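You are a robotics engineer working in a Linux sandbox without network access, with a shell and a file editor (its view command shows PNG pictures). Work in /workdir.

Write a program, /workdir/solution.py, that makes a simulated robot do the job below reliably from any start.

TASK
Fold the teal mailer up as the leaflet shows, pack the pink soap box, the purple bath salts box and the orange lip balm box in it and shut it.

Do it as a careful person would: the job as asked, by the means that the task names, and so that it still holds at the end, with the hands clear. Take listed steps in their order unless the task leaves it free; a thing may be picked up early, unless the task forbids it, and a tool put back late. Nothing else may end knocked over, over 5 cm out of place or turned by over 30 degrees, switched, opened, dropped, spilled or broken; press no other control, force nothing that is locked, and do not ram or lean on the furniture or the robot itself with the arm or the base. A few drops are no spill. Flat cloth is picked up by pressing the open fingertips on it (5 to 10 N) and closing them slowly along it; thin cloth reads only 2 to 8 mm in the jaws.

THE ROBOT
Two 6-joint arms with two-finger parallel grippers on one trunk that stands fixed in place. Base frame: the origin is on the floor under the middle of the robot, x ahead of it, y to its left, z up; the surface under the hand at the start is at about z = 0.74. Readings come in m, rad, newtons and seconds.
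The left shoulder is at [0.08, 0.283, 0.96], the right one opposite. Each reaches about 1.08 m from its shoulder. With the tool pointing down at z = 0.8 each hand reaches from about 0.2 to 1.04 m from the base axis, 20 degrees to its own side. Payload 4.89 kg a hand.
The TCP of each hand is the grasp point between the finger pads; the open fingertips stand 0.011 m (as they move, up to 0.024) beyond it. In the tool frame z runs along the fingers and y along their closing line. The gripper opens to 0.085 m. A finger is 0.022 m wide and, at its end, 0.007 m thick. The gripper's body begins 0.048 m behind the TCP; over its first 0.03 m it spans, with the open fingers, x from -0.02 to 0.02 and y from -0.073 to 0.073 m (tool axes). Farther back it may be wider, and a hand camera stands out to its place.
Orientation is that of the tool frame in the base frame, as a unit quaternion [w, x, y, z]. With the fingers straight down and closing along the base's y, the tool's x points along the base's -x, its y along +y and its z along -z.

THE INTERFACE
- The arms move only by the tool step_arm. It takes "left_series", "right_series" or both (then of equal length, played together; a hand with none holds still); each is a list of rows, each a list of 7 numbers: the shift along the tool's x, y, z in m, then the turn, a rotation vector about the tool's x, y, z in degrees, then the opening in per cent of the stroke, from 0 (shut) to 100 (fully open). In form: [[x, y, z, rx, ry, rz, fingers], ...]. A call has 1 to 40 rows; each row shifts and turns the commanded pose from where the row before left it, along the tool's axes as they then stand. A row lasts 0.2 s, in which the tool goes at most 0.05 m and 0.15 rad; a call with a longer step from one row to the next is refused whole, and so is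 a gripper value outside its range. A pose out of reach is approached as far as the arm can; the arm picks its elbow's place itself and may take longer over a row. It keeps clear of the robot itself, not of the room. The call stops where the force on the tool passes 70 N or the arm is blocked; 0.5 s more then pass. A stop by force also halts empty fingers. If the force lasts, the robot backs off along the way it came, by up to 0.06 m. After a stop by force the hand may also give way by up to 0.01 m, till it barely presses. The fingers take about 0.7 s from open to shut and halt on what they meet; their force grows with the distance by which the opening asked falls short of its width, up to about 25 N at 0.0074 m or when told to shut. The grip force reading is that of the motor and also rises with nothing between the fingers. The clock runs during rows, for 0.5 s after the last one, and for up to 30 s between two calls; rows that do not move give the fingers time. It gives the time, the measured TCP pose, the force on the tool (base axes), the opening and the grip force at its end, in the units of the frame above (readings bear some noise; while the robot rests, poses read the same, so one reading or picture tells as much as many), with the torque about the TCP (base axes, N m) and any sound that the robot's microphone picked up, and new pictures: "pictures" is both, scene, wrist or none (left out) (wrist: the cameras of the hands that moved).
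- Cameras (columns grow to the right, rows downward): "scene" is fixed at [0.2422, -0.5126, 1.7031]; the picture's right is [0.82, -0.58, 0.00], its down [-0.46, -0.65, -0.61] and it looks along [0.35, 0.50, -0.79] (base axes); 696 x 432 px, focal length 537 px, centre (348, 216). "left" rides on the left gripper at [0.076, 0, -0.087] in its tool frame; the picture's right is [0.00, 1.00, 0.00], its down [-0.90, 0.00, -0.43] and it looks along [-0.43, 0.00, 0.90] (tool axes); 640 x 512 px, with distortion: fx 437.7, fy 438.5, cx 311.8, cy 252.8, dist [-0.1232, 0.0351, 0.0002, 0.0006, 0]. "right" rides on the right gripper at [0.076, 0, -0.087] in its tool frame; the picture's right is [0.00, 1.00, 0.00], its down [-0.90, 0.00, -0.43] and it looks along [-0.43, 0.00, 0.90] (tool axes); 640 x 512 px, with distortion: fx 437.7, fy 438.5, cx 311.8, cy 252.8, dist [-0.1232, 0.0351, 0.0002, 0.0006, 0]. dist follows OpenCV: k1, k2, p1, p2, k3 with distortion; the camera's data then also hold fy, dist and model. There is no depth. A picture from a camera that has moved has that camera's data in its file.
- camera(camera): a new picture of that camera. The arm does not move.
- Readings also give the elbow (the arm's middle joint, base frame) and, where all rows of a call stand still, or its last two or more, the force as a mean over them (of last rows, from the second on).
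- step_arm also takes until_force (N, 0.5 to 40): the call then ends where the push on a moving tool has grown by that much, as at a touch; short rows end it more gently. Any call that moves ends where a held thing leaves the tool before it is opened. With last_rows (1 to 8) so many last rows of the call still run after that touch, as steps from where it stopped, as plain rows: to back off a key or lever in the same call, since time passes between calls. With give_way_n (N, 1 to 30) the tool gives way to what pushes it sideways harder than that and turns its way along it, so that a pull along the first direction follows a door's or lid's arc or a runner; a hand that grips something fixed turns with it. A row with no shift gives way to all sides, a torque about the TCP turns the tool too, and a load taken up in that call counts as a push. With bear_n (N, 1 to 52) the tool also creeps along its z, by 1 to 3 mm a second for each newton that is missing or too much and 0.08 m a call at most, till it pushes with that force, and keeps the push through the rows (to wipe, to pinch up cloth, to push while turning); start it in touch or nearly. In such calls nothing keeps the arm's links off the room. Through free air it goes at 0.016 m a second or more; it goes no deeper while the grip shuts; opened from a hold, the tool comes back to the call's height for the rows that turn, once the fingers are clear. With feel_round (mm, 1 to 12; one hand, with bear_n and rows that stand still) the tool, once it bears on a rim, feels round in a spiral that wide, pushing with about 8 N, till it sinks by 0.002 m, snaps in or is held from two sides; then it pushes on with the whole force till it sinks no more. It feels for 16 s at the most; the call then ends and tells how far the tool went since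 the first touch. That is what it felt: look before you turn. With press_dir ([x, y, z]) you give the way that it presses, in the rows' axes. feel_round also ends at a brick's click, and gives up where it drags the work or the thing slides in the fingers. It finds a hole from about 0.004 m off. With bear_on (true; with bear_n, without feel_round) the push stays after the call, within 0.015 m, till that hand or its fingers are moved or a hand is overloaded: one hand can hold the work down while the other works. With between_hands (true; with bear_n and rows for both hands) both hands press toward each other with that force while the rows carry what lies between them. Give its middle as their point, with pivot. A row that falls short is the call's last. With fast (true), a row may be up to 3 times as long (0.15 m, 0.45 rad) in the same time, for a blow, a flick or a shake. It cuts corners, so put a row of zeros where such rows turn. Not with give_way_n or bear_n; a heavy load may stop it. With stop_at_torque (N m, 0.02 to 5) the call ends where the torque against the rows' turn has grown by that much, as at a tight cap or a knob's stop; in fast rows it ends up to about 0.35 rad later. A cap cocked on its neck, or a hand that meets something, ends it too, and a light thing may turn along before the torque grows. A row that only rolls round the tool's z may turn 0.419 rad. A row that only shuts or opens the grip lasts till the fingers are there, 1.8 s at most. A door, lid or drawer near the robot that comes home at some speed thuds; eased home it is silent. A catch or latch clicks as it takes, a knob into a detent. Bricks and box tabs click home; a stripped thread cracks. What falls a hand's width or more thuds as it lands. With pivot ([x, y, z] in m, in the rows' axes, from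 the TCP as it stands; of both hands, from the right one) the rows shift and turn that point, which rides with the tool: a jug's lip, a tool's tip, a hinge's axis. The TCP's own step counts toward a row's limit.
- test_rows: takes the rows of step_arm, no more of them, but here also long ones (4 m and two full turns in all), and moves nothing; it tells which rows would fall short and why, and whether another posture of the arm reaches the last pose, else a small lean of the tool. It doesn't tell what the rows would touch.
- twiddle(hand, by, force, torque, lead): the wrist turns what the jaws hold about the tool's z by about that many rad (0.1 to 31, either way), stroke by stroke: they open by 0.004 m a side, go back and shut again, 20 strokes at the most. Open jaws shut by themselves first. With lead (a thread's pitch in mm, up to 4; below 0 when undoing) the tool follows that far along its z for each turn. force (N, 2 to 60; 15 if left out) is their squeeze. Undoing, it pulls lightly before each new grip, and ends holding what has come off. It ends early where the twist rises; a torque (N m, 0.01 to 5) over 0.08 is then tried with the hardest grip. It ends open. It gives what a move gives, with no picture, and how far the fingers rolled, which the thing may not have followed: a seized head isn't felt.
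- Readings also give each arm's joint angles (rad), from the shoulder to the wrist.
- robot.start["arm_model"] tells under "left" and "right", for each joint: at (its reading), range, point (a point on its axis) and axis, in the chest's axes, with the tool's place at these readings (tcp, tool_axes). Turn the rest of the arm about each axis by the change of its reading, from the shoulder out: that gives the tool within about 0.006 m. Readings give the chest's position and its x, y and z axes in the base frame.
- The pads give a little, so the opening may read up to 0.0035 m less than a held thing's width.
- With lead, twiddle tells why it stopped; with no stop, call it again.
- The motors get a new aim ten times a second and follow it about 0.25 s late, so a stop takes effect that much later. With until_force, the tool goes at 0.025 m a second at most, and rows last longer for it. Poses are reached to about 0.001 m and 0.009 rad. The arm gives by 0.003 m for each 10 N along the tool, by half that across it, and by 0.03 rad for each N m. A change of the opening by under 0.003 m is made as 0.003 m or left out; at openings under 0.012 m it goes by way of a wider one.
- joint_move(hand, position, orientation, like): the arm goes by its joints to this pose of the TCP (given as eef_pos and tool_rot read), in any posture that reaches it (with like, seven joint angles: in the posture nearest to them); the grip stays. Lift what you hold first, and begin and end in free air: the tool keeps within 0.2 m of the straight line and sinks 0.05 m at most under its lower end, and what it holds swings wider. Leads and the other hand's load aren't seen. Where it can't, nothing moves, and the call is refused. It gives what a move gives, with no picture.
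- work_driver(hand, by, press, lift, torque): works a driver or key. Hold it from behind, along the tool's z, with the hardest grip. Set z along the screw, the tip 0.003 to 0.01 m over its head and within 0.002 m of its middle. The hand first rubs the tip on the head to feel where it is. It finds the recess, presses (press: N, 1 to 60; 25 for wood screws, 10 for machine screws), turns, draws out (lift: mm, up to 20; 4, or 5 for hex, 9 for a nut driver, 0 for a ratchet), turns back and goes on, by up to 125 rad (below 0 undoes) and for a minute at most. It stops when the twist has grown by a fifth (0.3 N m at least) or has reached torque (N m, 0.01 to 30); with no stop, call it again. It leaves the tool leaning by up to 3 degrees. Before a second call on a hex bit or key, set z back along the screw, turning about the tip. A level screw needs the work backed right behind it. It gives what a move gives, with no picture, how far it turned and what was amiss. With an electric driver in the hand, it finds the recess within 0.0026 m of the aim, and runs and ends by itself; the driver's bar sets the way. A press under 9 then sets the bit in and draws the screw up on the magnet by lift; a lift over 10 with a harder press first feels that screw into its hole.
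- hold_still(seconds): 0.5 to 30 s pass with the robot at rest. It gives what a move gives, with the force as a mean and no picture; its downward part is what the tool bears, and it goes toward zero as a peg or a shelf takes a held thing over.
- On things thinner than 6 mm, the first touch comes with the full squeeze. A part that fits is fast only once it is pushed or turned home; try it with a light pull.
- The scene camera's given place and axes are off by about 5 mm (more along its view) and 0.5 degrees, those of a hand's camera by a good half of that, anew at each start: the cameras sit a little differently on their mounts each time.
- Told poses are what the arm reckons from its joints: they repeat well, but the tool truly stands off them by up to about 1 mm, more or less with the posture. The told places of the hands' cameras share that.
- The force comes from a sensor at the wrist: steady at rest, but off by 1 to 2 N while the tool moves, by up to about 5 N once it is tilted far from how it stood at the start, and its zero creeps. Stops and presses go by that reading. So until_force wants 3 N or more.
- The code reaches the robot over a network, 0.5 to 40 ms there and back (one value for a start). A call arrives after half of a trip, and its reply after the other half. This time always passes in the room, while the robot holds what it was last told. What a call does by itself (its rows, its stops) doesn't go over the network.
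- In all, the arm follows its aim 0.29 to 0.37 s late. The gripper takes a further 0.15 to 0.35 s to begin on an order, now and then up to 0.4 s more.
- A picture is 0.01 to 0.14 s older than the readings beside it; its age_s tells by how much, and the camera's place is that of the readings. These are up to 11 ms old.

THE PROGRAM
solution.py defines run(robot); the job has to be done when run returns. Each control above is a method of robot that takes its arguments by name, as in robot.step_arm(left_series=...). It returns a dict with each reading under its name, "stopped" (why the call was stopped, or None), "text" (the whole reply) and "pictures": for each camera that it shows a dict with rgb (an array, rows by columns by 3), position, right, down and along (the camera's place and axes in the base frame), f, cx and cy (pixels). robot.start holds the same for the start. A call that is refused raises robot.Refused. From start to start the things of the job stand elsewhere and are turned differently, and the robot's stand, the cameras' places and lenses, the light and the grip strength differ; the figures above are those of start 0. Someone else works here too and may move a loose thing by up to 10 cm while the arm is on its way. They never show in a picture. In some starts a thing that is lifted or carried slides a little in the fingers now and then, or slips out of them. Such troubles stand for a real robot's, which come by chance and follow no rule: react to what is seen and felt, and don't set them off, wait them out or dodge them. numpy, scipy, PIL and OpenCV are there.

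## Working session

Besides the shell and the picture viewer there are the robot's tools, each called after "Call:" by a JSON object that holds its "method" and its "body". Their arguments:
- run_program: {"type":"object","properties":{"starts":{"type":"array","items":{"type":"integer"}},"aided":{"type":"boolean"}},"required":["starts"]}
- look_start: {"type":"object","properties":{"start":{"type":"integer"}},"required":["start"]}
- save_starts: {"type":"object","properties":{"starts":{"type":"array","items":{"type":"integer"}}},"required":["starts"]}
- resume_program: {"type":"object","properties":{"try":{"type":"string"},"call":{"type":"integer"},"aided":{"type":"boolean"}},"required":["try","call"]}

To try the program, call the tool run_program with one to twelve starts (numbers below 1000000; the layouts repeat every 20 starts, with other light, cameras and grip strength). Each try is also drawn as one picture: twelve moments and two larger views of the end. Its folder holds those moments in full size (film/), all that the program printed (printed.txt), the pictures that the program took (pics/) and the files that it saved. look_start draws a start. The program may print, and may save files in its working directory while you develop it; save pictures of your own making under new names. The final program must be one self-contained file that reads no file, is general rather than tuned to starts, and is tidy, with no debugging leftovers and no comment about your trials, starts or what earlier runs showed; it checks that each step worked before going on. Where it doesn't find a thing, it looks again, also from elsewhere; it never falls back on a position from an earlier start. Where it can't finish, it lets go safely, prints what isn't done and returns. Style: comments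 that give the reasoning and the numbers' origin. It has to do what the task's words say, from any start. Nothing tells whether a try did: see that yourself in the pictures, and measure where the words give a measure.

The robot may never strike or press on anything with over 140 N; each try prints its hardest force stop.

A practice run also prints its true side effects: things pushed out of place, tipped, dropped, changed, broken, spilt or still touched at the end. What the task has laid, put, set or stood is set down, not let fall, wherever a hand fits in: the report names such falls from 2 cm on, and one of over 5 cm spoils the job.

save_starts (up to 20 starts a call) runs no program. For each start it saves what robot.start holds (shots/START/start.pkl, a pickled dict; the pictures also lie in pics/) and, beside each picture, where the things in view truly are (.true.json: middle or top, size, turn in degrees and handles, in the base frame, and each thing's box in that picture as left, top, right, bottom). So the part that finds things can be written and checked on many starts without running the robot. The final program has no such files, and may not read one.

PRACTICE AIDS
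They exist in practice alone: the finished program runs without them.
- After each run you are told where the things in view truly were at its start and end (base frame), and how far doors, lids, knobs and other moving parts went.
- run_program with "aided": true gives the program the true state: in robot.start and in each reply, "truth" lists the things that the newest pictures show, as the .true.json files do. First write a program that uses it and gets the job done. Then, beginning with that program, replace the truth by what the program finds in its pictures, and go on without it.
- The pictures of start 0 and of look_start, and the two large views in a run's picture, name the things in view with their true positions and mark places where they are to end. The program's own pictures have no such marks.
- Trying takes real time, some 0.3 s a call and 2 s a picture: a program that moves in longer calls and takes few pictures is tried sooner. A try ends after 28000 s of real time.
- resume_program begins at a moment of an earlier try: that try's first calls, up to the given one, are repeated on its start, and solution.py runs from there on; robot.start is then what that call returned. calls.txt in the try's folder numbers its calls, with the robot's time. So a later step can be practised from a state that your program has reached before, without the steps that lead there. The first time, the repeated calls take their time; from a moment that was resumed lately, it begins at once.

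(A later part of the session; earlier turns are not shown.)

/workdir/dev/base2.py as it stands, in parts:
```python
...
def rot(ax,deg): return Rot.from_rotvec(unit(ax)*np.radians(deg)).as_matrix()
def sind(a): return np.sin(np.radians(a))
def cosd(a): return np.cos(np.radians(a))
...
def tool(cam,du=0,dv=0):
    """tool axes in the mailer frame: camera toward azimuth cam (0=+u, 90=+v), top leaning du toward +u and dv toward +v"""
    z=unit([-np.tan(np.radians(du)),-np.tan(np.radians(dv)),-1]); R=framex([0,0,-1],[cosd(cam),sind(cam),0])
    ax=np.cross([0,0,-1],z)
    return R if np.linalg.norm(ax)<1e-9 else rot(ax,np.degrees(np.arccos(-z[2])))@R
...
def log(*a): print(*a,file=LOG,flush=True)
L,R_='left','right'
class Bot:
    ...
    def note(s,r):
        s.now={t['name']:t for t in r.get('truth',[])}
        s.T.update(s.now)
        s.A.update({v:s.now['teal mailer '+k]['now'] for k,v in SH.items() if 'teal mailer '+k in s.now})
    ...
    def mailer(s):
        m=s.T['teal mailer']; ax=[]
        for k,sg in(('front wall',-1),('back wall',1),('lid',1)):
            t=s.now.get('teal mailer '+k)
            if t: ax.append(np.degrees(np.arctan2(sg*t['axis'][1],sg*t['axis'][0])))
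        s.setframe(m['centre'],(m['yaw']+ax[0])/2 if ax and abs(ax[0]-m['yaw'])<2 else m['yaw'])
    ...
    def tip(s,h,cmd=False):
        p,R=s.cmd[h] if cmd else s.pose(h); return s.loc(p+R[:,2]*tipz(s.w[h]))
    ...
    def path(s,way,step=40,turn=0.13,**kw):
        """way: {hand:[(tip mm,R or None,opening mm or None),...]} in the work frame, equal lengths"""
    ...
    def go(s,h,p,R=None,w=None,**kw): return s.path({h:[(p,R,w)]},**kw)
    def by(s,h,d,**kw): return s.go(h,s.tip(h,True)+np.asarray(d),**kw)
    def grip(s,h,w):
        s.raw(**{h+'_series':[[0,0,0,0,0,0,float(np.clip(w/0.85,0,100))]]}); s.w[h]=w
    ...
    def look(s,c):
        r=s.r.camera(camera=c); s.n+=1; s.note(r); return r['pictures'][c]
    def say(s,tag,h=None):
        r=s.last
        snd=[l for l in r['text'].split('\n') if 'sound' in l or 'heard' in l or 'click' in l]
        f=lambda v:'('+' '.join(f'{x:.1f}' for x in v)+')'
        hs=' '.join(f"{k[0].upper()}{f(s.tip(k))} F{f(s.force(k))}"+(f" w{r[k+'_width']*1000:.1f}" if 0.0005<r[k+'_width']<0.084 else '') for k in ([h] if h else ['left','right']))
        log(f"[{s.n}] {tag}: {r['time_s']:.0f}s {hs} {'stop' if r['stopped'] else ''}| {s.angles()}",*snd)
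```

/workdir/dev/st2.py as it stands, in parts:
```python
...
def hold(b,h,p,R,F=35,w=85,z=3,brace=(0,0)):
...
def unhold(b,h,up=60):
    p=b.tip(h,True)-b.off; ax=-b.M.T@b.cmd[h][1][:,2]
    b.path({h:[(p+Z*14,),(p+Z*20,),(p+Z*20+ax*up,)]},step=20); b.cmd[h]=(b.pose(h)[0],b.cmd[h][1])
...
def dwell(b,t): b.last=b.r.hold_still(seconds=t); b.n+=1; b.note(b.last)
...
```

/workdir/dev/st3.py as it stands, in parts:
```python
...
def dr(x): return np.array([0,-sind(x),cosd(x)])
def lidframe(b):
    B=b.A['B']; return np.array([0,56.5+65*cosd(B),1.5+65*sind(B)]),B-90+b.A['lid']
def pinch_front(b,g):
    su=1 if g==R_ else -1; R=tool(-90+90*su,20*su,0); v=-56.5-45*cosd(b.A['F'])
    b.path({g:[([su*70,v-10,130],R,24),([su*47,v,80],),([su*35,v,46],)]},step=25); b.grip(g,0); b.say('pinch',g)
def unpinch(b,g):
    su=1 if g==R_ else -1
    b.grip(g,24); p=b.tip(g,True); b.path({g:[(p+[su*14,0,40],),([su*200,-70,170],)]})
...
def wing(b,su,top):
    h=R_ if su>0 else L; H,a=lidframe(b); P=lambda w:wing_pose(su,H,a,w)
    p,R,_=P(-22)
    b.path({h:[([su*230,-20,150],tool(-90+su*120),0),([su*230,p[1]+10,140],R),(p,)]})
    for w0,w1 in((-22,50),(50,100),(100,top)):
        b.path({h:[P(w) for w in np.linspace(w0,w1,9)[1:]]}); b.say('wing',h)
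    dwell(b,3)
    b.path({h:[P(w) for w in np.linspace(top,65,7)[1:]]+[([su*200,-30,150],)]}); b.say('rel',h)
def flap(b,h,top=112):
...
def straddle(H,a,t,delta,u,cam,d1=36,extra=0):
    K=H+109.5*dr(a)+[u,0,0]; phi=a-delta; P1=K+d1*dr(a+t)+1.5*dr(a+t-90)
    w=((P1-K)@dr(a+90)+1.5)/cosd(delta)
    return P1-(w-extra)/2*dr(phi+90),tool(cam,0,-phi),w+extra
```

View /workdir/runs/049_start19/film.png

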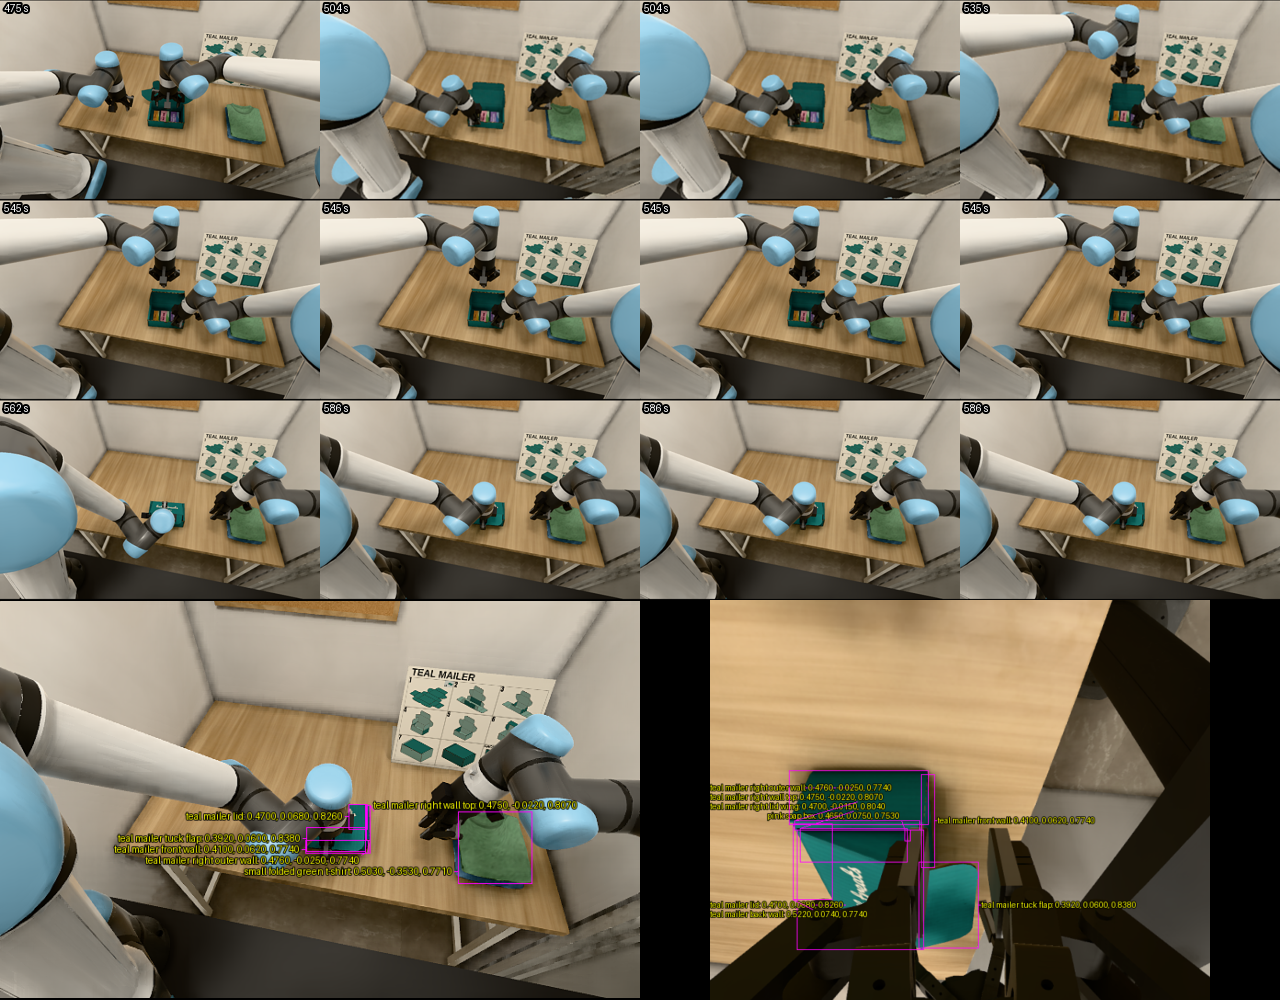

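```bash
cd /workdir
cat > dev/e.py <<'E'
def run(robot):
    b=Bot(robot); b.look('scene'); b.mailer(); b.say('start'); h=L; g=R_
    b.grip(g,24); p=b.tip(g,True); RH=tool(0,25,0)
    b.path({g:[(p+[14,0,40],),([104,-30,100],RH,24)]}); b.look('scene'); b.say('free'); b.mailer()
    hold(b,g,(99,-25),RH,F=20,w=24,z=64); b.mailer()
    H,a=lidframe(b); u=-10; cam=-180; T=122
    S=lambda a,t,d,**k:straddle(H,a,t,d,u,cam,**k)
    p,R,w=S(a,50,0,d1=40,extra=10)
    b.path({h:[(p+Z*30,R,w),(p,)]+[S(a,t,0,d1=np.interp(t,[50,110],[40,36]),extra=np.interp(t,[100,112],[10,0])) for t in np.linspace(55,112,10)]}); b.say('straddle')
    for a0,a1 in((0,24),(24,40),(40,56),(56,64)):
        b.path({h:[S(x,np.interp(x,[0,40],[112,T]),np.interp(x,[0,60],[0,30])) for x in np.linspace(a0,a1,6)[1:]]}); b.say('close')
    b.look('scene')
    def back(a,phi,w,s=82): return H+[u,0,0]+s*dr(a)+1.5*dr(a-90)+w/2*dr(phi+90),tool(cam,0,-phi),w
    b.path({h:[back(66,34,50,78),back(70,30,70)]}); b.say('open',h)
    for a0,a1 in((70,80),(80,88),(88,92)):
        b.path({h:[back(x,np.interp(x,[70,88],[30,15]),70) for x in np.linspace(a0,a1,6)[1:]]}); b.say('press',h)
    dwell(b,4); b.say('dwell',h); b.by(h,[0,0,70],step=8); b.say('up',h); unhold(b,g); dwell(b,10); b.look('scene'); b.say('end',h); log(b.A)
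E
cat dev/base2.py dev/st.py dev/st2.py dev/st3.py dev/e.py > solution.py
```

```text
(no output)
```

Call:
{"method": "resume_program", "body": {"try": "048_start19", "call": 260, "aided": true}}

```text
start 19: the program crashed; ended at 567 s after 15 calls; force stops 1, the hardest at 74 N; side effects: gift lid is still touched; gift flap is still touched; picture: runs/050_start19/film.png
truly, at the start (base frame, m): teal mailer middle [0.442, 0.231, 0.741], turned -87.0 degrees; pink soap box middle [0.66, 0.445, 0.75], turned 78.0 degrees; teal mailer inside top [0.446, 0.232, 0.743], turned -87.0 degrees; purple bath salts box middle [0.641, 0.035, 0.749], turned -85.0 degrees; orange lip balm box middle [0.652, -0.165, 0.749], turned -42.0 degrees; teal mailer left lid wing middle [0.613, 0.347, 0.741], turned to 0.0 degrees (shut 90.0, open 0.0); teal mailer left back ear middle [0.523, 0.351, 0.741], turned to 0.0 degrees (shut 90.0, open 0.0); teal mailer right lid wing middle [0.625, 0.136, 0.741], turned to 0.0 degrees (shut 90.0, open 0.0); teal mailer right inner wall middle [0.454, 0.034, 0.741], turned to 0.0 degrees (shut 90.0, open 0.0); teal mailer right back ear middle [0.536, 0.121, 0.741], turned to 0.0 degrees (shut 90.0, open 0.0); teal mailer right wall top middle [0.452, 0.07, 0.741], turned to 0.0 degrees (shut 90.0, open 0.0); teal mailer left wall top middle [0.433, 0.393, 0.741], turned to 0.0 degrees (shut 90.0, open 0.0); teal mailer left inner wall middle [0.431, 0.428, 0.741], turned to 0.0 degrees (shut 90.0, open 0.0); teal mailer left outer wall middle [0.435, 0.357, 0.741], turned to -0.0 degrees (shut 90.0, open 0.0); teal mailer lid middle [0.619, 0.241, 0.741], turned to -0.0 degrees (shut 90.0, open 0.0); mailer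 leaflet middle [0.877, -0.288, 0.873], turned -89.0 degrees
truly, at the end (base frame, m): teal mailer middle [0.397, 0.069, 0.741], turned -58.0 degrees; pink soap box middle [0.394, 0.077, 0.753], turned 32.0 degrees; teal mailer inside top [0.4, 0.071, 0.743], turned -58.0 degrees; purple bath salts box middle [0.424, 0.03, 0.752], turned 32.0 degrees; orange lip balm box middle [0.369, 0.118, 0.752], turned 32.0 degrees; teal mailer lid middle [0.426, 0.087, 0.857], turned to 20.9 degrees (shut 90.0, open 0.0); teal mailer tuck flap middle [0.39, 0.065, 0.888], turned to 110.2 degrees (shut 90.0, open 0.0); teal mailer right wall top middle [0.444, -0.007, 0.806], turned to 94.9 degrees (shut 90.0, open 0.0); teal mailer right lid wing middle [0.455, 0.0, 0.849], turned to 72.3 degrees (shut 90.0, open 0.0); teal mailer right outer wall middle [0.446, -0.01, 0.774], turned to 89.6 degrees (shut 90.0, open 0.0); teal mailer right inner wall middle [0.442, -0.005, 0.774], turned to 85.5 degrees (shut 90.0, open 0.0); teal mailer left lid wing middle [0.362, 0.148, 0.849], turned to 83.1 degrees (shut 90.0, open 0.0); teal mailer back wall middle [0.444, 0.099, 0.774], turned to 91.2 degrees (shut 90.0, open 0.0); teal mailer left wall top middle [0.349, 0.146, 0.806], turned to 93.6 degrees (shut 90.0, open 0.0); teal mailer front wall middle [0.348, 0.039, 0.774], turned to 89.8 degrees (shut 90.0, open 0.0); teal mailer left inner wall middle [0.351, 0.143, 0.774], turned to 85.8 degrees (shut 90.0, open 0.0)
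truly, parts that move: teal mailer left lid wing turns from 90 (shut) to 0 (open) degrees: 0 at the start, 0 to 83.1 on the way, 83.1 at the end; teal mailer left back ear turns from 90 (shut) to 0 (open) degrees: 0 at the start, 0 to 0 on the way, 0 at the end; teal mailer right lid wing turns from 90 (shut) to 0 (open) degrees: 0 at the start, 0 to 82.1 on the way, 72.3 at the end; teal mailer right inner wall turns from 90 (shut) to 0 (open) degrees: 0 at the start, 0 to 92.9 on the way, 85.5 at the end; teal mailer right back ear turns from 90 (shut) to 0 (open) degrees: 0 at the start, 0 to 0 on the way, 0 at the end; teal mailer right wall top turns from 90 (shut) to 0 (open) degrees: 0 at the start, 0 to 96.6 on the way, 94.9 at the end; teal mailer left wall top turns from 90 (shut) to 0 (open) degrees: 0 at the start, 0 to 93.6 on the way, 93.6 at the end; teal mailer left inner wall turns from 90 (shut) to 0 (open) degrees: 0 at the start, 0 to 85.8 on the way, 85.8 at the end
Traceback (most recent call last):
  File "solution.py", line 344, in run
    b.path({h:[back(x,np.interp(x,[70,88],[30,15]),70) for x in np.linspace(a0,a1,6)[1:]]}); b.say('press',h)
    ~~~~~~^^^^^^^^^^^^^^^^^^^^^^^^^^^^^^^^^^^^^^^^^^^^^^^^^^^^^^^^^^^^^^^^^^^^^^^^^^^^^^^^^
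  File "solution.py", line 91, in path
    log('STOP',s.n,s.last['stopped'],short); raise RuntimeError('stop')
                                             ^^^^^^^^^^^^^^^^^^^^^^^^^^
RuntimeError: stop
```

```bash
cd /workdir; dev/L
```

```text
[1] start: 545s L(-20.7 13.1 253.4) F(0.3 -0.7 -0.5) R(34.3 -56.2 45.8) F(1.8 -0.5 0.5) w2.7 | M(0 0 2) y0 F=90 B=89 tuck=55 Lt=94 Ro=90 Rt=86 Ri=93 LFe=90 RFe=90 Rw=82
[4] free: 548s L(-20.6 13.0 253.3) F(0.0 -0.9 0.2) R(104.5 -29.3 99.8) F(0.5 -0.2 0.2) w24.0 | M(0 1 1) y0 Lw=83 Rw=73
[7] hold: 552s R(98.9 -24.6 64.0) F(1.1 -2.1 20.3) w24.3 | M(0 0 1) y-0 
[8] straddle: 557s L(-9.3 43.0 165.0) F(0.7 -2.3 3.7) w36.0 R(98.9 -24.6 64.0) F(1.0 -1.9 20.5) w24.0 | M(0 0 1) y-0 tuck=109
[9] close: 559s L(-9.3 6.8 145.5) F(-0.2 2.4 8.4) w34.5 R(98.9 -24.6 63.8) F(0.6 -1.6 19.7) w24.0 | M(0 0 1) y-0 B=91 lid=21 tuck=116 Rt=94 Ri=86
[10] close: 561s L(-11.3 -5.2 131.3) F(-5.6 10.1 19.9) w38.1 R(99.0 -25.2 63.4) F(3.2 -3.9 20.6) w24.3 | M(-6 -15 2) y9 tuck=135 Rt=96 Ri=85
OFF 11 left 15 ['head pan, tilt: [0.192, 0.915]']
[11] close: 563s L(-11.7 -15.0 115.2) F(-8.8 11.7 34.4) w41.1 R(99.6 -25.7 63.0) F(5.7 -4.4 19.6) w24.9 | M(-8 -37 2) y21 tuck=153
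OFF 12 left 25 ['head pan, tilt: [0.192, 0.915]']
[12] close: 565s L(-11.0 -14.1 113.4) F(-10.4 27.8 60.8) w45.6 R(99.9 -26.1 63.0) F(6.6 -6.1 20.0) w24.9 | M(-8 -39 2) y21 
OFF 14 left 27 ['head pan, tilt: [0.192, 0.915]']
[14] open: 566s L(-11.6 -38.9 104.2) F(-13.1 28.4 61.2) w80.1 | M(-8 -49 2) y26 tuck=102
STOP 15 stopped in row 3 (left hand): the force on the tool passed its limit at 74 N (the readings are from after the stop); the commanded pose is now the measured one []
```

```bash
cd /workdir
sed -n '/^def run/,$p' runs/048_start19/solution.py | tail -12
python3 - <<'E'
import re
s=open('/workdir/dev/e.py').read()
s=s.replace("""b.say('start'); h=L; g=R_
""","""b.say('start')
    pinch_front(b,L); b.mailer(); wing(b,1,160); unpinch(b,L); b.look('scene'); b.mailer()
    pinch_front(b,R_); b.mailer(); wing(b,-1,160); b.look('scene'); b.mailer(); flap(b,L); h=L; g=R_
""").replace("([104,-30,100],RH,24)]","([110,-60,100],RH,24),([110,-35,90],)]").replace("(99,-25)","(99,-30)")
open('/workdir/dev/e.py','w').write(s)
E
cat dev/base2.py dev/st.py dev/st2.py dev/st3.py dev/e.py > solution.py
```

```text
    for t1,t2 in((t0+15,45),(45,80),(80,top)):
        b.path({h:[P(t) for t in np.linspace(t1,t2,7)]}); b.say('flap',h)
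    b.path({h:[P(t) for t in np.linspace(top,55,5)[1:]]}); b.by(h,[0,0,40]); b.say('rel',h)
def straddle(H,a,t,delta,u,cam,d1=36,extra=0):
    K=H+109.5*dr(a)+[u,0,0]; phi=a-delta; P1=K+d1*dr(a+t)+1.5*dr(a+t-90)
    w=((P1-K)@dr(a+90)+1.5)/cosd(delta)
    return P1-(w-extra)/2*dr(phi+90),tool(cam,0,-phi),w+extra
def run(robot):
    b=Bot(robot); b.look('scene'); b.mailer(); b.say('start')
    b.go(R_,[220,-40,170]); pinch_front(b,L); wing(b,1,146); unpinch(b,L)
    pinch_front(b,R_); wing(b,-1,146); b.look('scene'); b.say('wings')
    flap(b,L); b.look('scene'); b.say('end')
```

Call:
{"method": "resume_program", "body": {"try": "046_start19", "call": 231, "aided": true}}

```text
start 19: the program ran to its end; ended at 593 s after 48 calls; force stops 0; side effects: none; picture: runs/051_start19/film.png
truly, at the start (base frame, m): teal mailer middle [0.442, 0.231, 0.741], turned -87.0 degrees; pink soap box middle [0.66, 0.445, 0.75], turned 78.0 degrees; teal mailer inside top [0.446, 0.232, 0.743], turned -87.0 degrees; purple bath salts box middle [0.641, 0.035, 0.749], turned -85.0 degrees; orange lip balm box middle [0.652, -0.165, 0.749], turned -42.0 degrees; teal mailer left lid wing middle [0.613, 0.347, 0.741], turned to 0.0 degrees (shut 90.0, open 0.0); teal mailer left back ear middle [0.523, 0.351, 0.741], turned to 0.0 degrees (shut 90.0, open 0.0); teal mailer right lid wing middle [0.625, 0.136, 0.741], turned to 0.0 degrees (shut 90.0, open 0.0); teal mailer right inner wall middle [0.454, 0.034, 0.741], turned to 0.0 degrees (shut 90.0, open 0.0); teal mailer right back ear middle [0.536, 0.121, 0.741], turned to 0.0 degrees (shut 90.0, open 0.0); teal mailer right wall top middle [0.452, 0.07, 0.741], turned to 0.0 degrees (shut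 90.0, open 0.0); teal mailer left wall top middle [0.433, 0.393, 0.741], turned to 0.0 degrees (shut 90.0, open 0.0); teal mailer left inner wall middle [0.431, 0.428, 0.741], turned to 0.0 degrees (shut 90.0, open 0.0); teal mailer left outer wall middle [0.435, 0.357, 0.741], turned to -0.0 degrees (shut 90.0, open 0.0); teal mailer lid middle [0.619, 0.241, 0.741], turned to -0.0 degrees (shut 90.0, open 0.0); mailer leaflet middle [0.877, -0.288, 0.873], turned -89.0 degrees
truly, at the end (base frame, m): teal mailer middle [0.448, 0.065, 0.741], turned -84.0 degrees; pink soap box middle [0.45, 0.073, 0.753], turned 6.0 degrees; orange lip balm box middle [0.444, 0.121, 0.752], turned 7.0 degrees; teal mailer lid middle [0.449, 0.065, 0.806], turned to 89.1 degrees (shut 90.0, open 0.0); teal mailer right wall top middle [0.458, -0.024, 0.807], turned to 86.4 degrees (shut 90.0, open 0.0); teal mailer tuck flap middle [0.395, 0.059, 0.777], turned to 90.5 degrees (shut 90.0, open 0.0); teal mailer front wall middle [0.392, 0.059, 0.774], turned to 89.3 degrees (shut 90.0, open 0.0); teal mailer right lid wing middle [0.458, -0.017, 0.782], turned to 89.0 degrees (shut 90.0, open 0.0); teal mailer left wall top middle [0.439, 0.155, 0.806], turned to 93.5 degrees (shut 90.0, open 0.0); teal mailer right outer wall middle [0.459, -0.028, 0.774], turned to 89.6 degrees (shut 90.0, open 0.0); teal mailer right inner wall middle [0.458, -0.021, 0.775], turned to 93.0 degrees (shut 90.0, open 0.0); teal mailer left lid wing middle [0.44, 0.147, 0.782], turned to 89.0 degrees (shut 90.0, open 0.0); teal mailer left front ear middle [0.407, 0.151, 0.773], turned to 89.5 degrees (shut 90.0, open 0.0); teal mailer left inner wall middle [0.439, 0.151, 0.774], turned to 85.8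 degrees (shut 90.0, open 0.0); teal mailer left outer wall middle [0.438, 0.158, 0.774], turned to 89.6 degrees (shut 90.0, open 0.0); teal mailer back wall middle [0.504, 0.071, 0.774], turned to 91.1 degrees (shut 90.0, open 0.0)
truly, parts that move: teal mailer left lid wing turns from 90 (shut) to 0 (open) degrees: 0 at the start, -1.2 to 155.8 on the way, 89 at the end; teal mailer left back ear turns from 90 (shut) to 0 (open) degrees: 0 at the start, 0 to 0 on the way, 0 at the end; teal mailer right lid wing turns from 90 (shut) to 0 (open) degrees: 0 at the start, -1.1 to 160 on the way, 89 at the end; teal mailer right inner wall turns from 90 (shut) to 0 (open) degrees: 0 at the start, 0 to 93 on the way, 93 at the end; teal mailer right back ear turns from 90 (shut) to 0 (open) degrees: 0 at the start, 0 to 0 on the way, 0 at the end; teal mailer right wall top turns from 90 (shut) to 0 (open) degrees: 0 at the start, 0 to 86.5 on the way, 86.4 at the end; teal mailer left wall top turns from 90 (shut) to 0 (open) degrees: 0 at the start, 0 to 93.6 on the way, 93.5 at the end; teal mailer left inner wall turns from 90 (shut) to 0 (open) degrees: 0 at the start, 0 to 85.8 on the way, 85.8 at the end
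```

```bash
cd /workdir; dev/L
```

```text
[1] start: 475s L(-219.5 -39.5 120.8) F(0.5 -0.2 -0.3) w50.4 R(0.7 -30.0 169.2) F(0.6 -0.5 -0.2) | M(0 0 1) y0 F=89 B=89 lid=-5 tuck=13 Lo=90 Lt=94 Rt=86 Ri=93 LFe=90
[3] pinch: 481s L(-35.7 -56.8 46.7) F(-6.1 -5.8 -0.4) w2.7 | M(-1 0 2) y0 Li=86 RFe=90
[5] wing: 490s R(117.3 38.5 118.0) F(2.9 2.2 0.9) | M(2 -2 3) y-1 t1 F=91 B=91 lid=8 Ro=90 Rw=23
[6] wing: 492s R(86.3 20.5 119.8) F(4.6 0.1 -0.2) | M(-0 -1 3) y-0 t1 lid=4 Rw=104
[7] wing: 496s R(46.8 38.5 117.9) F(0.6 -1.8 0.1) | M(1 -0 2) y-0 F=90 lid=-4 Rw=160
[9] rel: 505s R(198.2 -29.5 148.5) F(1.4 -0.4 0.2) | M(1 -1 2) y-0 B=89 lid=-1
[14] pinch: 513s R(35.3 -56.7 47.3) F(0.5 0.4 0.6) w2.7 | M(2 -0 1) y0 Rw=92
[16] wing: 520s L(-118.4 34.8 118.2) F(-3.2 1.1 -1.9) | M(-0 -1 3) y-0 t1 F=91 lid=7 Lw=32
[17] wing: 522s L(-85.8 17.0 119.0) F(-2.6 -0.6 -0.1) | M(1 -0 2) y-0 lid=2 Lw=102
[18] wing: 526s L(-47.2 34.8 118.2) F(-0.2 -2.2 0.4) | M(0 0 2) y-0 lid=-3 Lw=156
[20] rel: 534s L(-200.0 -30.3 150.2) F(-0.7 -1.1 -1.5) | M(0 0 2) y-0 lid=-1
[22] above: 539s L(-20.3 50.6 238.8) F(-0.3 -0.7 0.6) | M(0 0 2) y0 
[23] on: 540s L(-20.6 50.9 233.3) F(-0.9 -1.3 8.6) | M(0 0 2) y0 tuck=16
[24] flap: 542s L(-20.0 21.2 224.7) F(-1.8 -2.4 9.6) | M(0 0 2) y0 lid=2 tuck=34 Lw=89
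[25] flap: 545s L(-19.9 6.0 190.9) F(0.4 -2.2 3.6) | M(0 0 2) y0 lid=-1 tuck=79
[26] flap: 547s L(-19.9 11.8 161.3) F(1.2 -2.8 3.4) | M(0 0 2) y0 F=90 lid=-3 tuck=110
[28] rel: 549s L(-20.9 14.3 253.2) F(-0.2 -0.2 -0.2) | M(0 0 2) y0 lid=-1 tuck=55
[31] free: 552s L(-20.6 14.2 254.0) F(0.2 -0.2 0.5) R(110.2 -35.4 91.1) F(1.1 -1.2 0.5) w24.0 | M(0 0 1) y0 Rw=85
[33] hold: 554s R(98.8 -29.8 64.5) F(2.0 -1.0 18.7) w24.0 | M(0 0 1) y0 
[34] straddle: 560s L(-10.4 43.2 166.6) F(0.3 -1.0 3.2) w33.9 R(98.8 -29.7 64.4) F(1.4 -1.8 20.9) w24.3 | M(0 0 1) y0 tuck=108
[35] close: 563s L(-10.2 6.1 144.7) F(-0.3 -1.0 5.3) w35.7 R(98.8 -29.7 64.4) F(1.4 -2.0 20.6) w24.3 | M(0 0 1) y0 B=91 lid=21 tuck=116
[36] close: 564s L(-10.1 -9.6 125.2) F(-0.2 -2.1 6.0) w36.0 R(98.9 -29.7 64.4) F(1.4 -1.9 20.3) w24.3 | M(0 0 1) y0 lid=36 tuck=119 Rw=87
[37] close: 566s L(-10.0 -21.0 103.2) F(0.7 -4.0 6.3) w36.3 R(98.9 -29.7 64.4) F(1.3 -1.6 20.1) w24.3 | M(0 0 1) y0 lid=53 tuck=121
[38] close: 568s L(-10.0 -24.1 90.3) F(1.1 -2.8 3.2) w38.7 R(98.9 -29.6 64.3) F(1.4 -2.1 20.2) w24.3 | M(0 0 1) y0 lid=61
[40] open: 569s L(-10.4 -49.8 79.6) F(1.6 1.5 3.0) w70.8 | M(-0 -1 1) y0 lid=67 tuck=105
[41] press: 571s L(-10.4 -56.3 70.8) F(0.3 -0.7 2.8) w70.8 | M(-0 -1 1) y0 lid=77 tuck=100
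[42] press: 573s L(-10.1 -58.9 63.7) F(0.1 -0.9 3.2) w70.8 | M(-0 -1 1) y0 lid=85 tuck=95 Rw=89
[43] press: 574s L(-10.5 -58.6 57.6) F(0.4 -0.5 3.3) w70.8 | M(-0 -1 1) y0 lid=89 tuck=90
[44] dwell: 579s L(-10.5 -58.6 57.5) F(0.5 -0.2 3.4) w70.8 | M(-0 -1 1) y0 
[45] up: 581s L(-10.5 -59.5 127.0) F(0.5 -0.9 0.6) w70.5 | M(-0 -1 1) y0 
[48] end: 593s L(-10.4 -59.1 127.0) F(0.5 -1.2 0.7) w70.5 | M(-0 -1 1) y0 
{'F': 89.3, 'B': 91.2, 'lid': 89.1, 'tuck': 90.5, 'Lo': 89.6, 'Lt': 93.5, 'Rt': 86.4, 'Ri': 93.0, 'LFe': 89.5, 'Lw': 89.0, 'Rw': 89.0, 'Li': 85.8, 'RFe': 89.5, 'Ro': 89.6}
```

View /workdir/runs/051_start19/film.png

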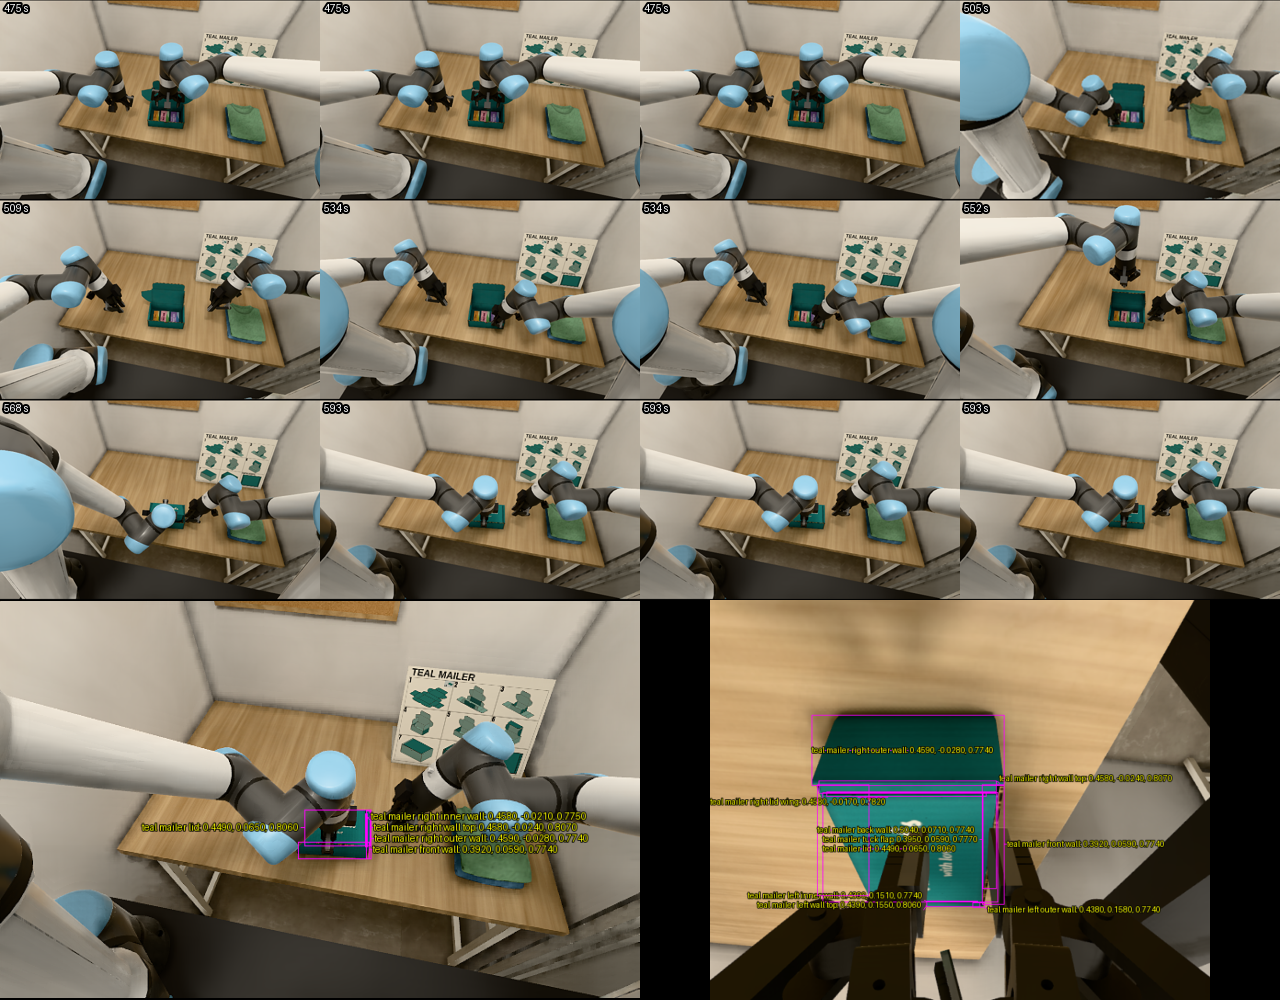

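```bash
cd /workdir; cp dev/e.py dev/close_ok.py
python3 - <<'E'
import json,glob
for n in range(20):
    T={}
    for f in glob.glob(f'/workdir/shots/{n}/pics/*.true.json'):
        for t in json.load(open(f))['things']: T[t['name']]=t
    s=f'{n:2d} '
    for k in('teal mailer','pink soap box','purple bath salts box','orange lip balm box','mailer leaflet'):
        t=T.get(k); s+=(f"{t['centre'][0]:.2f},{t['centre'][1]:5.2f},{t['yaw']:4.0f} | " if t else '      -         | ')
    s+=' '.join(f"{k.split()[-2] if 'shirt' in k else k}({t['centre'][0]:.2f},{t['centre'][1]:.2f})" for k,t in T.items() if 'mailer' not in k and 'box' not in k and 'centre' in t)
    print(s)
E
```

```text
 0 0.48, 0.18, -87 | 0.62, 0.37,  18 | 0.64,-0.03,-104 | 0.74,-0.01, 108 |       -         | 
 1 0.54, 0.23, -89 | 0.66, 0.49,-115 | 0.59,-0.05,-119 | 0.78,-0.03, -44 |       -         | 
 2 0.51, 0.19, -93 | 0.62, 0.48, 167 | 0.72,-0.01, -40 | 0.67,-0.09,   6 |       -         | 
 3 0.34, 0.20,-105 | 0.62, 0.37,  83 | 0.47,-0.05, -75 | 0.52,-0.16,  89 |       -         | 
 4 0.50, 0.25, 132 | 0.65, 0.42,-169 | 0.65, 0.03, -32 | 0.66,-0.16,  -3 |       -         | 
 5 0.35, 0.20, -85 | 0.66, 0.37,  19 | 0.50,-0.06,  -2 | 0.58,-0.15, -36 | 0.74,-0.28, -88 | 
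 6 0.74, 0.20,-100 | 0.94, 0.46,-129 | 0.85,-0.01,-127 | 0.83,-0.17, -39 |       -         | green(0.70,-0.35) blue(0.70,-0.35)
 7 0.41, 0.16, -93 | 0.62, 0.36, -13 | 0.57,-0.06,-116 | 0.61,-0.22, 144 | 0.87,-0.27, -89 | 
 8 0.42, 0.25, -84 | 0.71, 0.41,-160 | 0.55,-0.00,-172 | 0.54,-0.24,-149 | 0.75,-0.26, -95 | 
 9 0.74, 0.17,-111 | 0.87, 0.46, -21 | 0.76,-0.05, -83 | 0.83,-0.19, -31 |       -         | green(0.70,-0.40)
10 0.54, 0.22,  18 | 0.67, 0.48, -36 | 0.56, 0.00,  11 | 0.63,-0.12,-159 |       -         | 
11 0.75, 0.30, 155 | 0.69, 0.57,  11 | 0.83, 0.02, -91 | 0.91, 0.10,  73 |       -         | 
12 0.58, 0.23, -50 | 0.47, 0.51, 115 | 0.58,-0.05,  -5 | 0.76,-0.08,  17 | 0.82,-0.34, -88 | 
13 0.47, 0.18,-103 | 0.70, 0.41, 135 | 0.59,-0.04,-114 | 0.68,-0.03,  -9 |       -         | 
14 0.66, 0.24, -94 | 0.86, 0.51, 135 | 0.73,-0.05, -83 | 0.95,-0.04,  18 |       -         | 
15 0.54, 0.24, -95 | 0.73, 0.46, -64 | 0.63, 0.01, 167 | 0.58,-0.08,-137 |       -         | 
16 0.61, 0.22, -75 | 0.57, 0.52,  49 | 0.68,-0.05,-103 | 0.72,-0.19, -61 |       -         | 
17 0.46, 0.19,-108 | 0.64, 0.43, 154 | 0.54,-0.02, -21 | 0.59,-0.20,  92 | 0.76,-0.27, -92 | 
18 0.50, 0.18, -77 | 0.91, 0.37, 104 | 0.71,-0.06, -78 | 0.76,-0.20, 127 | 0.94,-0.28, -90 | green(0.60,-0.40) blue(0.60,-0.40)
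19 0.44, 0.23, -87 | 0.66, 0.45,  78 | 0.64, 0.04, -85 | 0.65,-0.17, -42 | 0.88,-0.29, -89 | 
```

```bash
cd /workdir; python3 - <<'E'
import cv2,numpy as np
ims=[cv2.resize(cv2.imread(f'shots/{n}/pics/000_scene.png'),(348,216),interpolation=cv2.INTER_AREA) for n in range(20)]
for n,i in enumerate(ims): cv2.putText(i,str(n),(4,16),0,.6,(0,0,255),2)
cv2.imwrite('view/all.png',np.vstack([np.hstack(ims[i:i+4]) for i in range(0,20,4)]))
E
```

```text
(no output)
```

View /workdir/view/all.png

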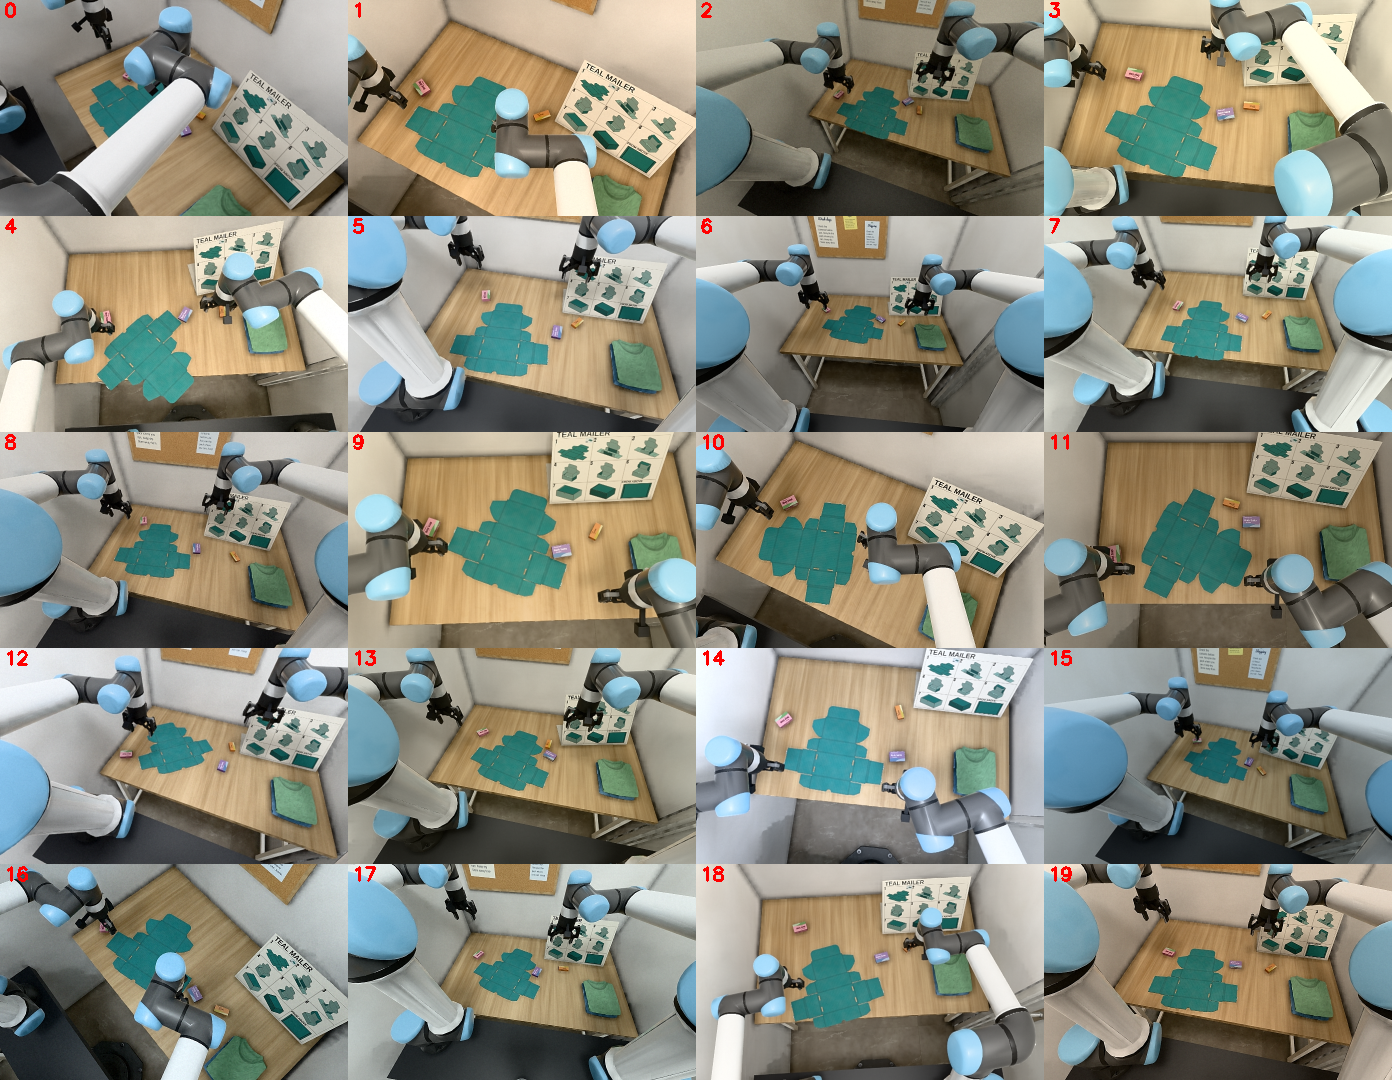

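```bash
cd /workdir; cat > dev/e.py <<'E'
def eye(target,dist,az,tilt):
    """tool pose whose camera sees target from azimuth az, tilt from the vertical, in the clear part of its picture"""
    l=np.tan(np.radians(tilt-17)); R=tool(az,*np.degrees(np.arctan([l*cosd(az),l*sind(az)])))
    c=np.array(target,float)+dist*np.array([sind(tilt)*cosd(az),sind(tilt)*sind(az),cosd(tilt)])
    return c+R@np.array([-76,0,87+24.2]),R,0
def run(robot):
    b=Bot(robot); D=[]
    def shot(tag,r):
        for c,p in r['pictures'].items():
            h=dict(p); h['rgb']=cv2.imencode('.png',p['rgb'])[1]
            D.append(dict(tag=tag,name=c,cam=h,truth=r['truth'],hands={k:(r[k+'_eef_pos'],r[k+'_tool_rot'],r[k+'_width'],r[k+'_joint angles']) for k in(L,R_)}))
    def see(tag,way):
        b.path(way)
        for h in way: r=robot.camera(camera=h); b.note(r); shot(tag,r)
    shot('start',robot.start)
    see('s1',{L:[eye([400,300,0],480,180,5)],R_:[eye([400,-170,0],480,180,5)]})
    see('s2',{L:[eye([750,300,0],500,180,20)],R_:[eye([750,-170,0],500,180,20)]})
    m=b.T['teal mailer']; c=np.array([*m['centre'][:2],0])*1000+rot(Z,m['yaw'])@[0,60,0]
    b.go(R_,[400,-300,330])
    see('c1',{L:[eye(c,400,180,15)]}); see('c2',{L:[eye(c,400,-80,15)]}); see('c3',{L:[eye(c,400,100,12)]})
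    p=np.array([*b.T['pink soap box']['centre'][:2],0])*1000
    see('pink',{L:[eye(p,300,-130,32)]})
    b.path({L:[([350,350,330],tool(180))]})
    see('c1',{R_:[eye(c,420,-130,28)]}); see('c2',{R_:[eye(c,420,-60,28)]})
    for n in('purple bath salts box','orange lip balm box'):
        p=np.array([*b.T[n]['centre'][:2],0])*1000; see(n[:6],{R_:[eye(p,260,180,15)]})
    pickle.dump((D,b.T),open('data.pkl','wb'))
E
cat dev/base2.py dev/e.py > solution.py
```

```text
(no output)
```

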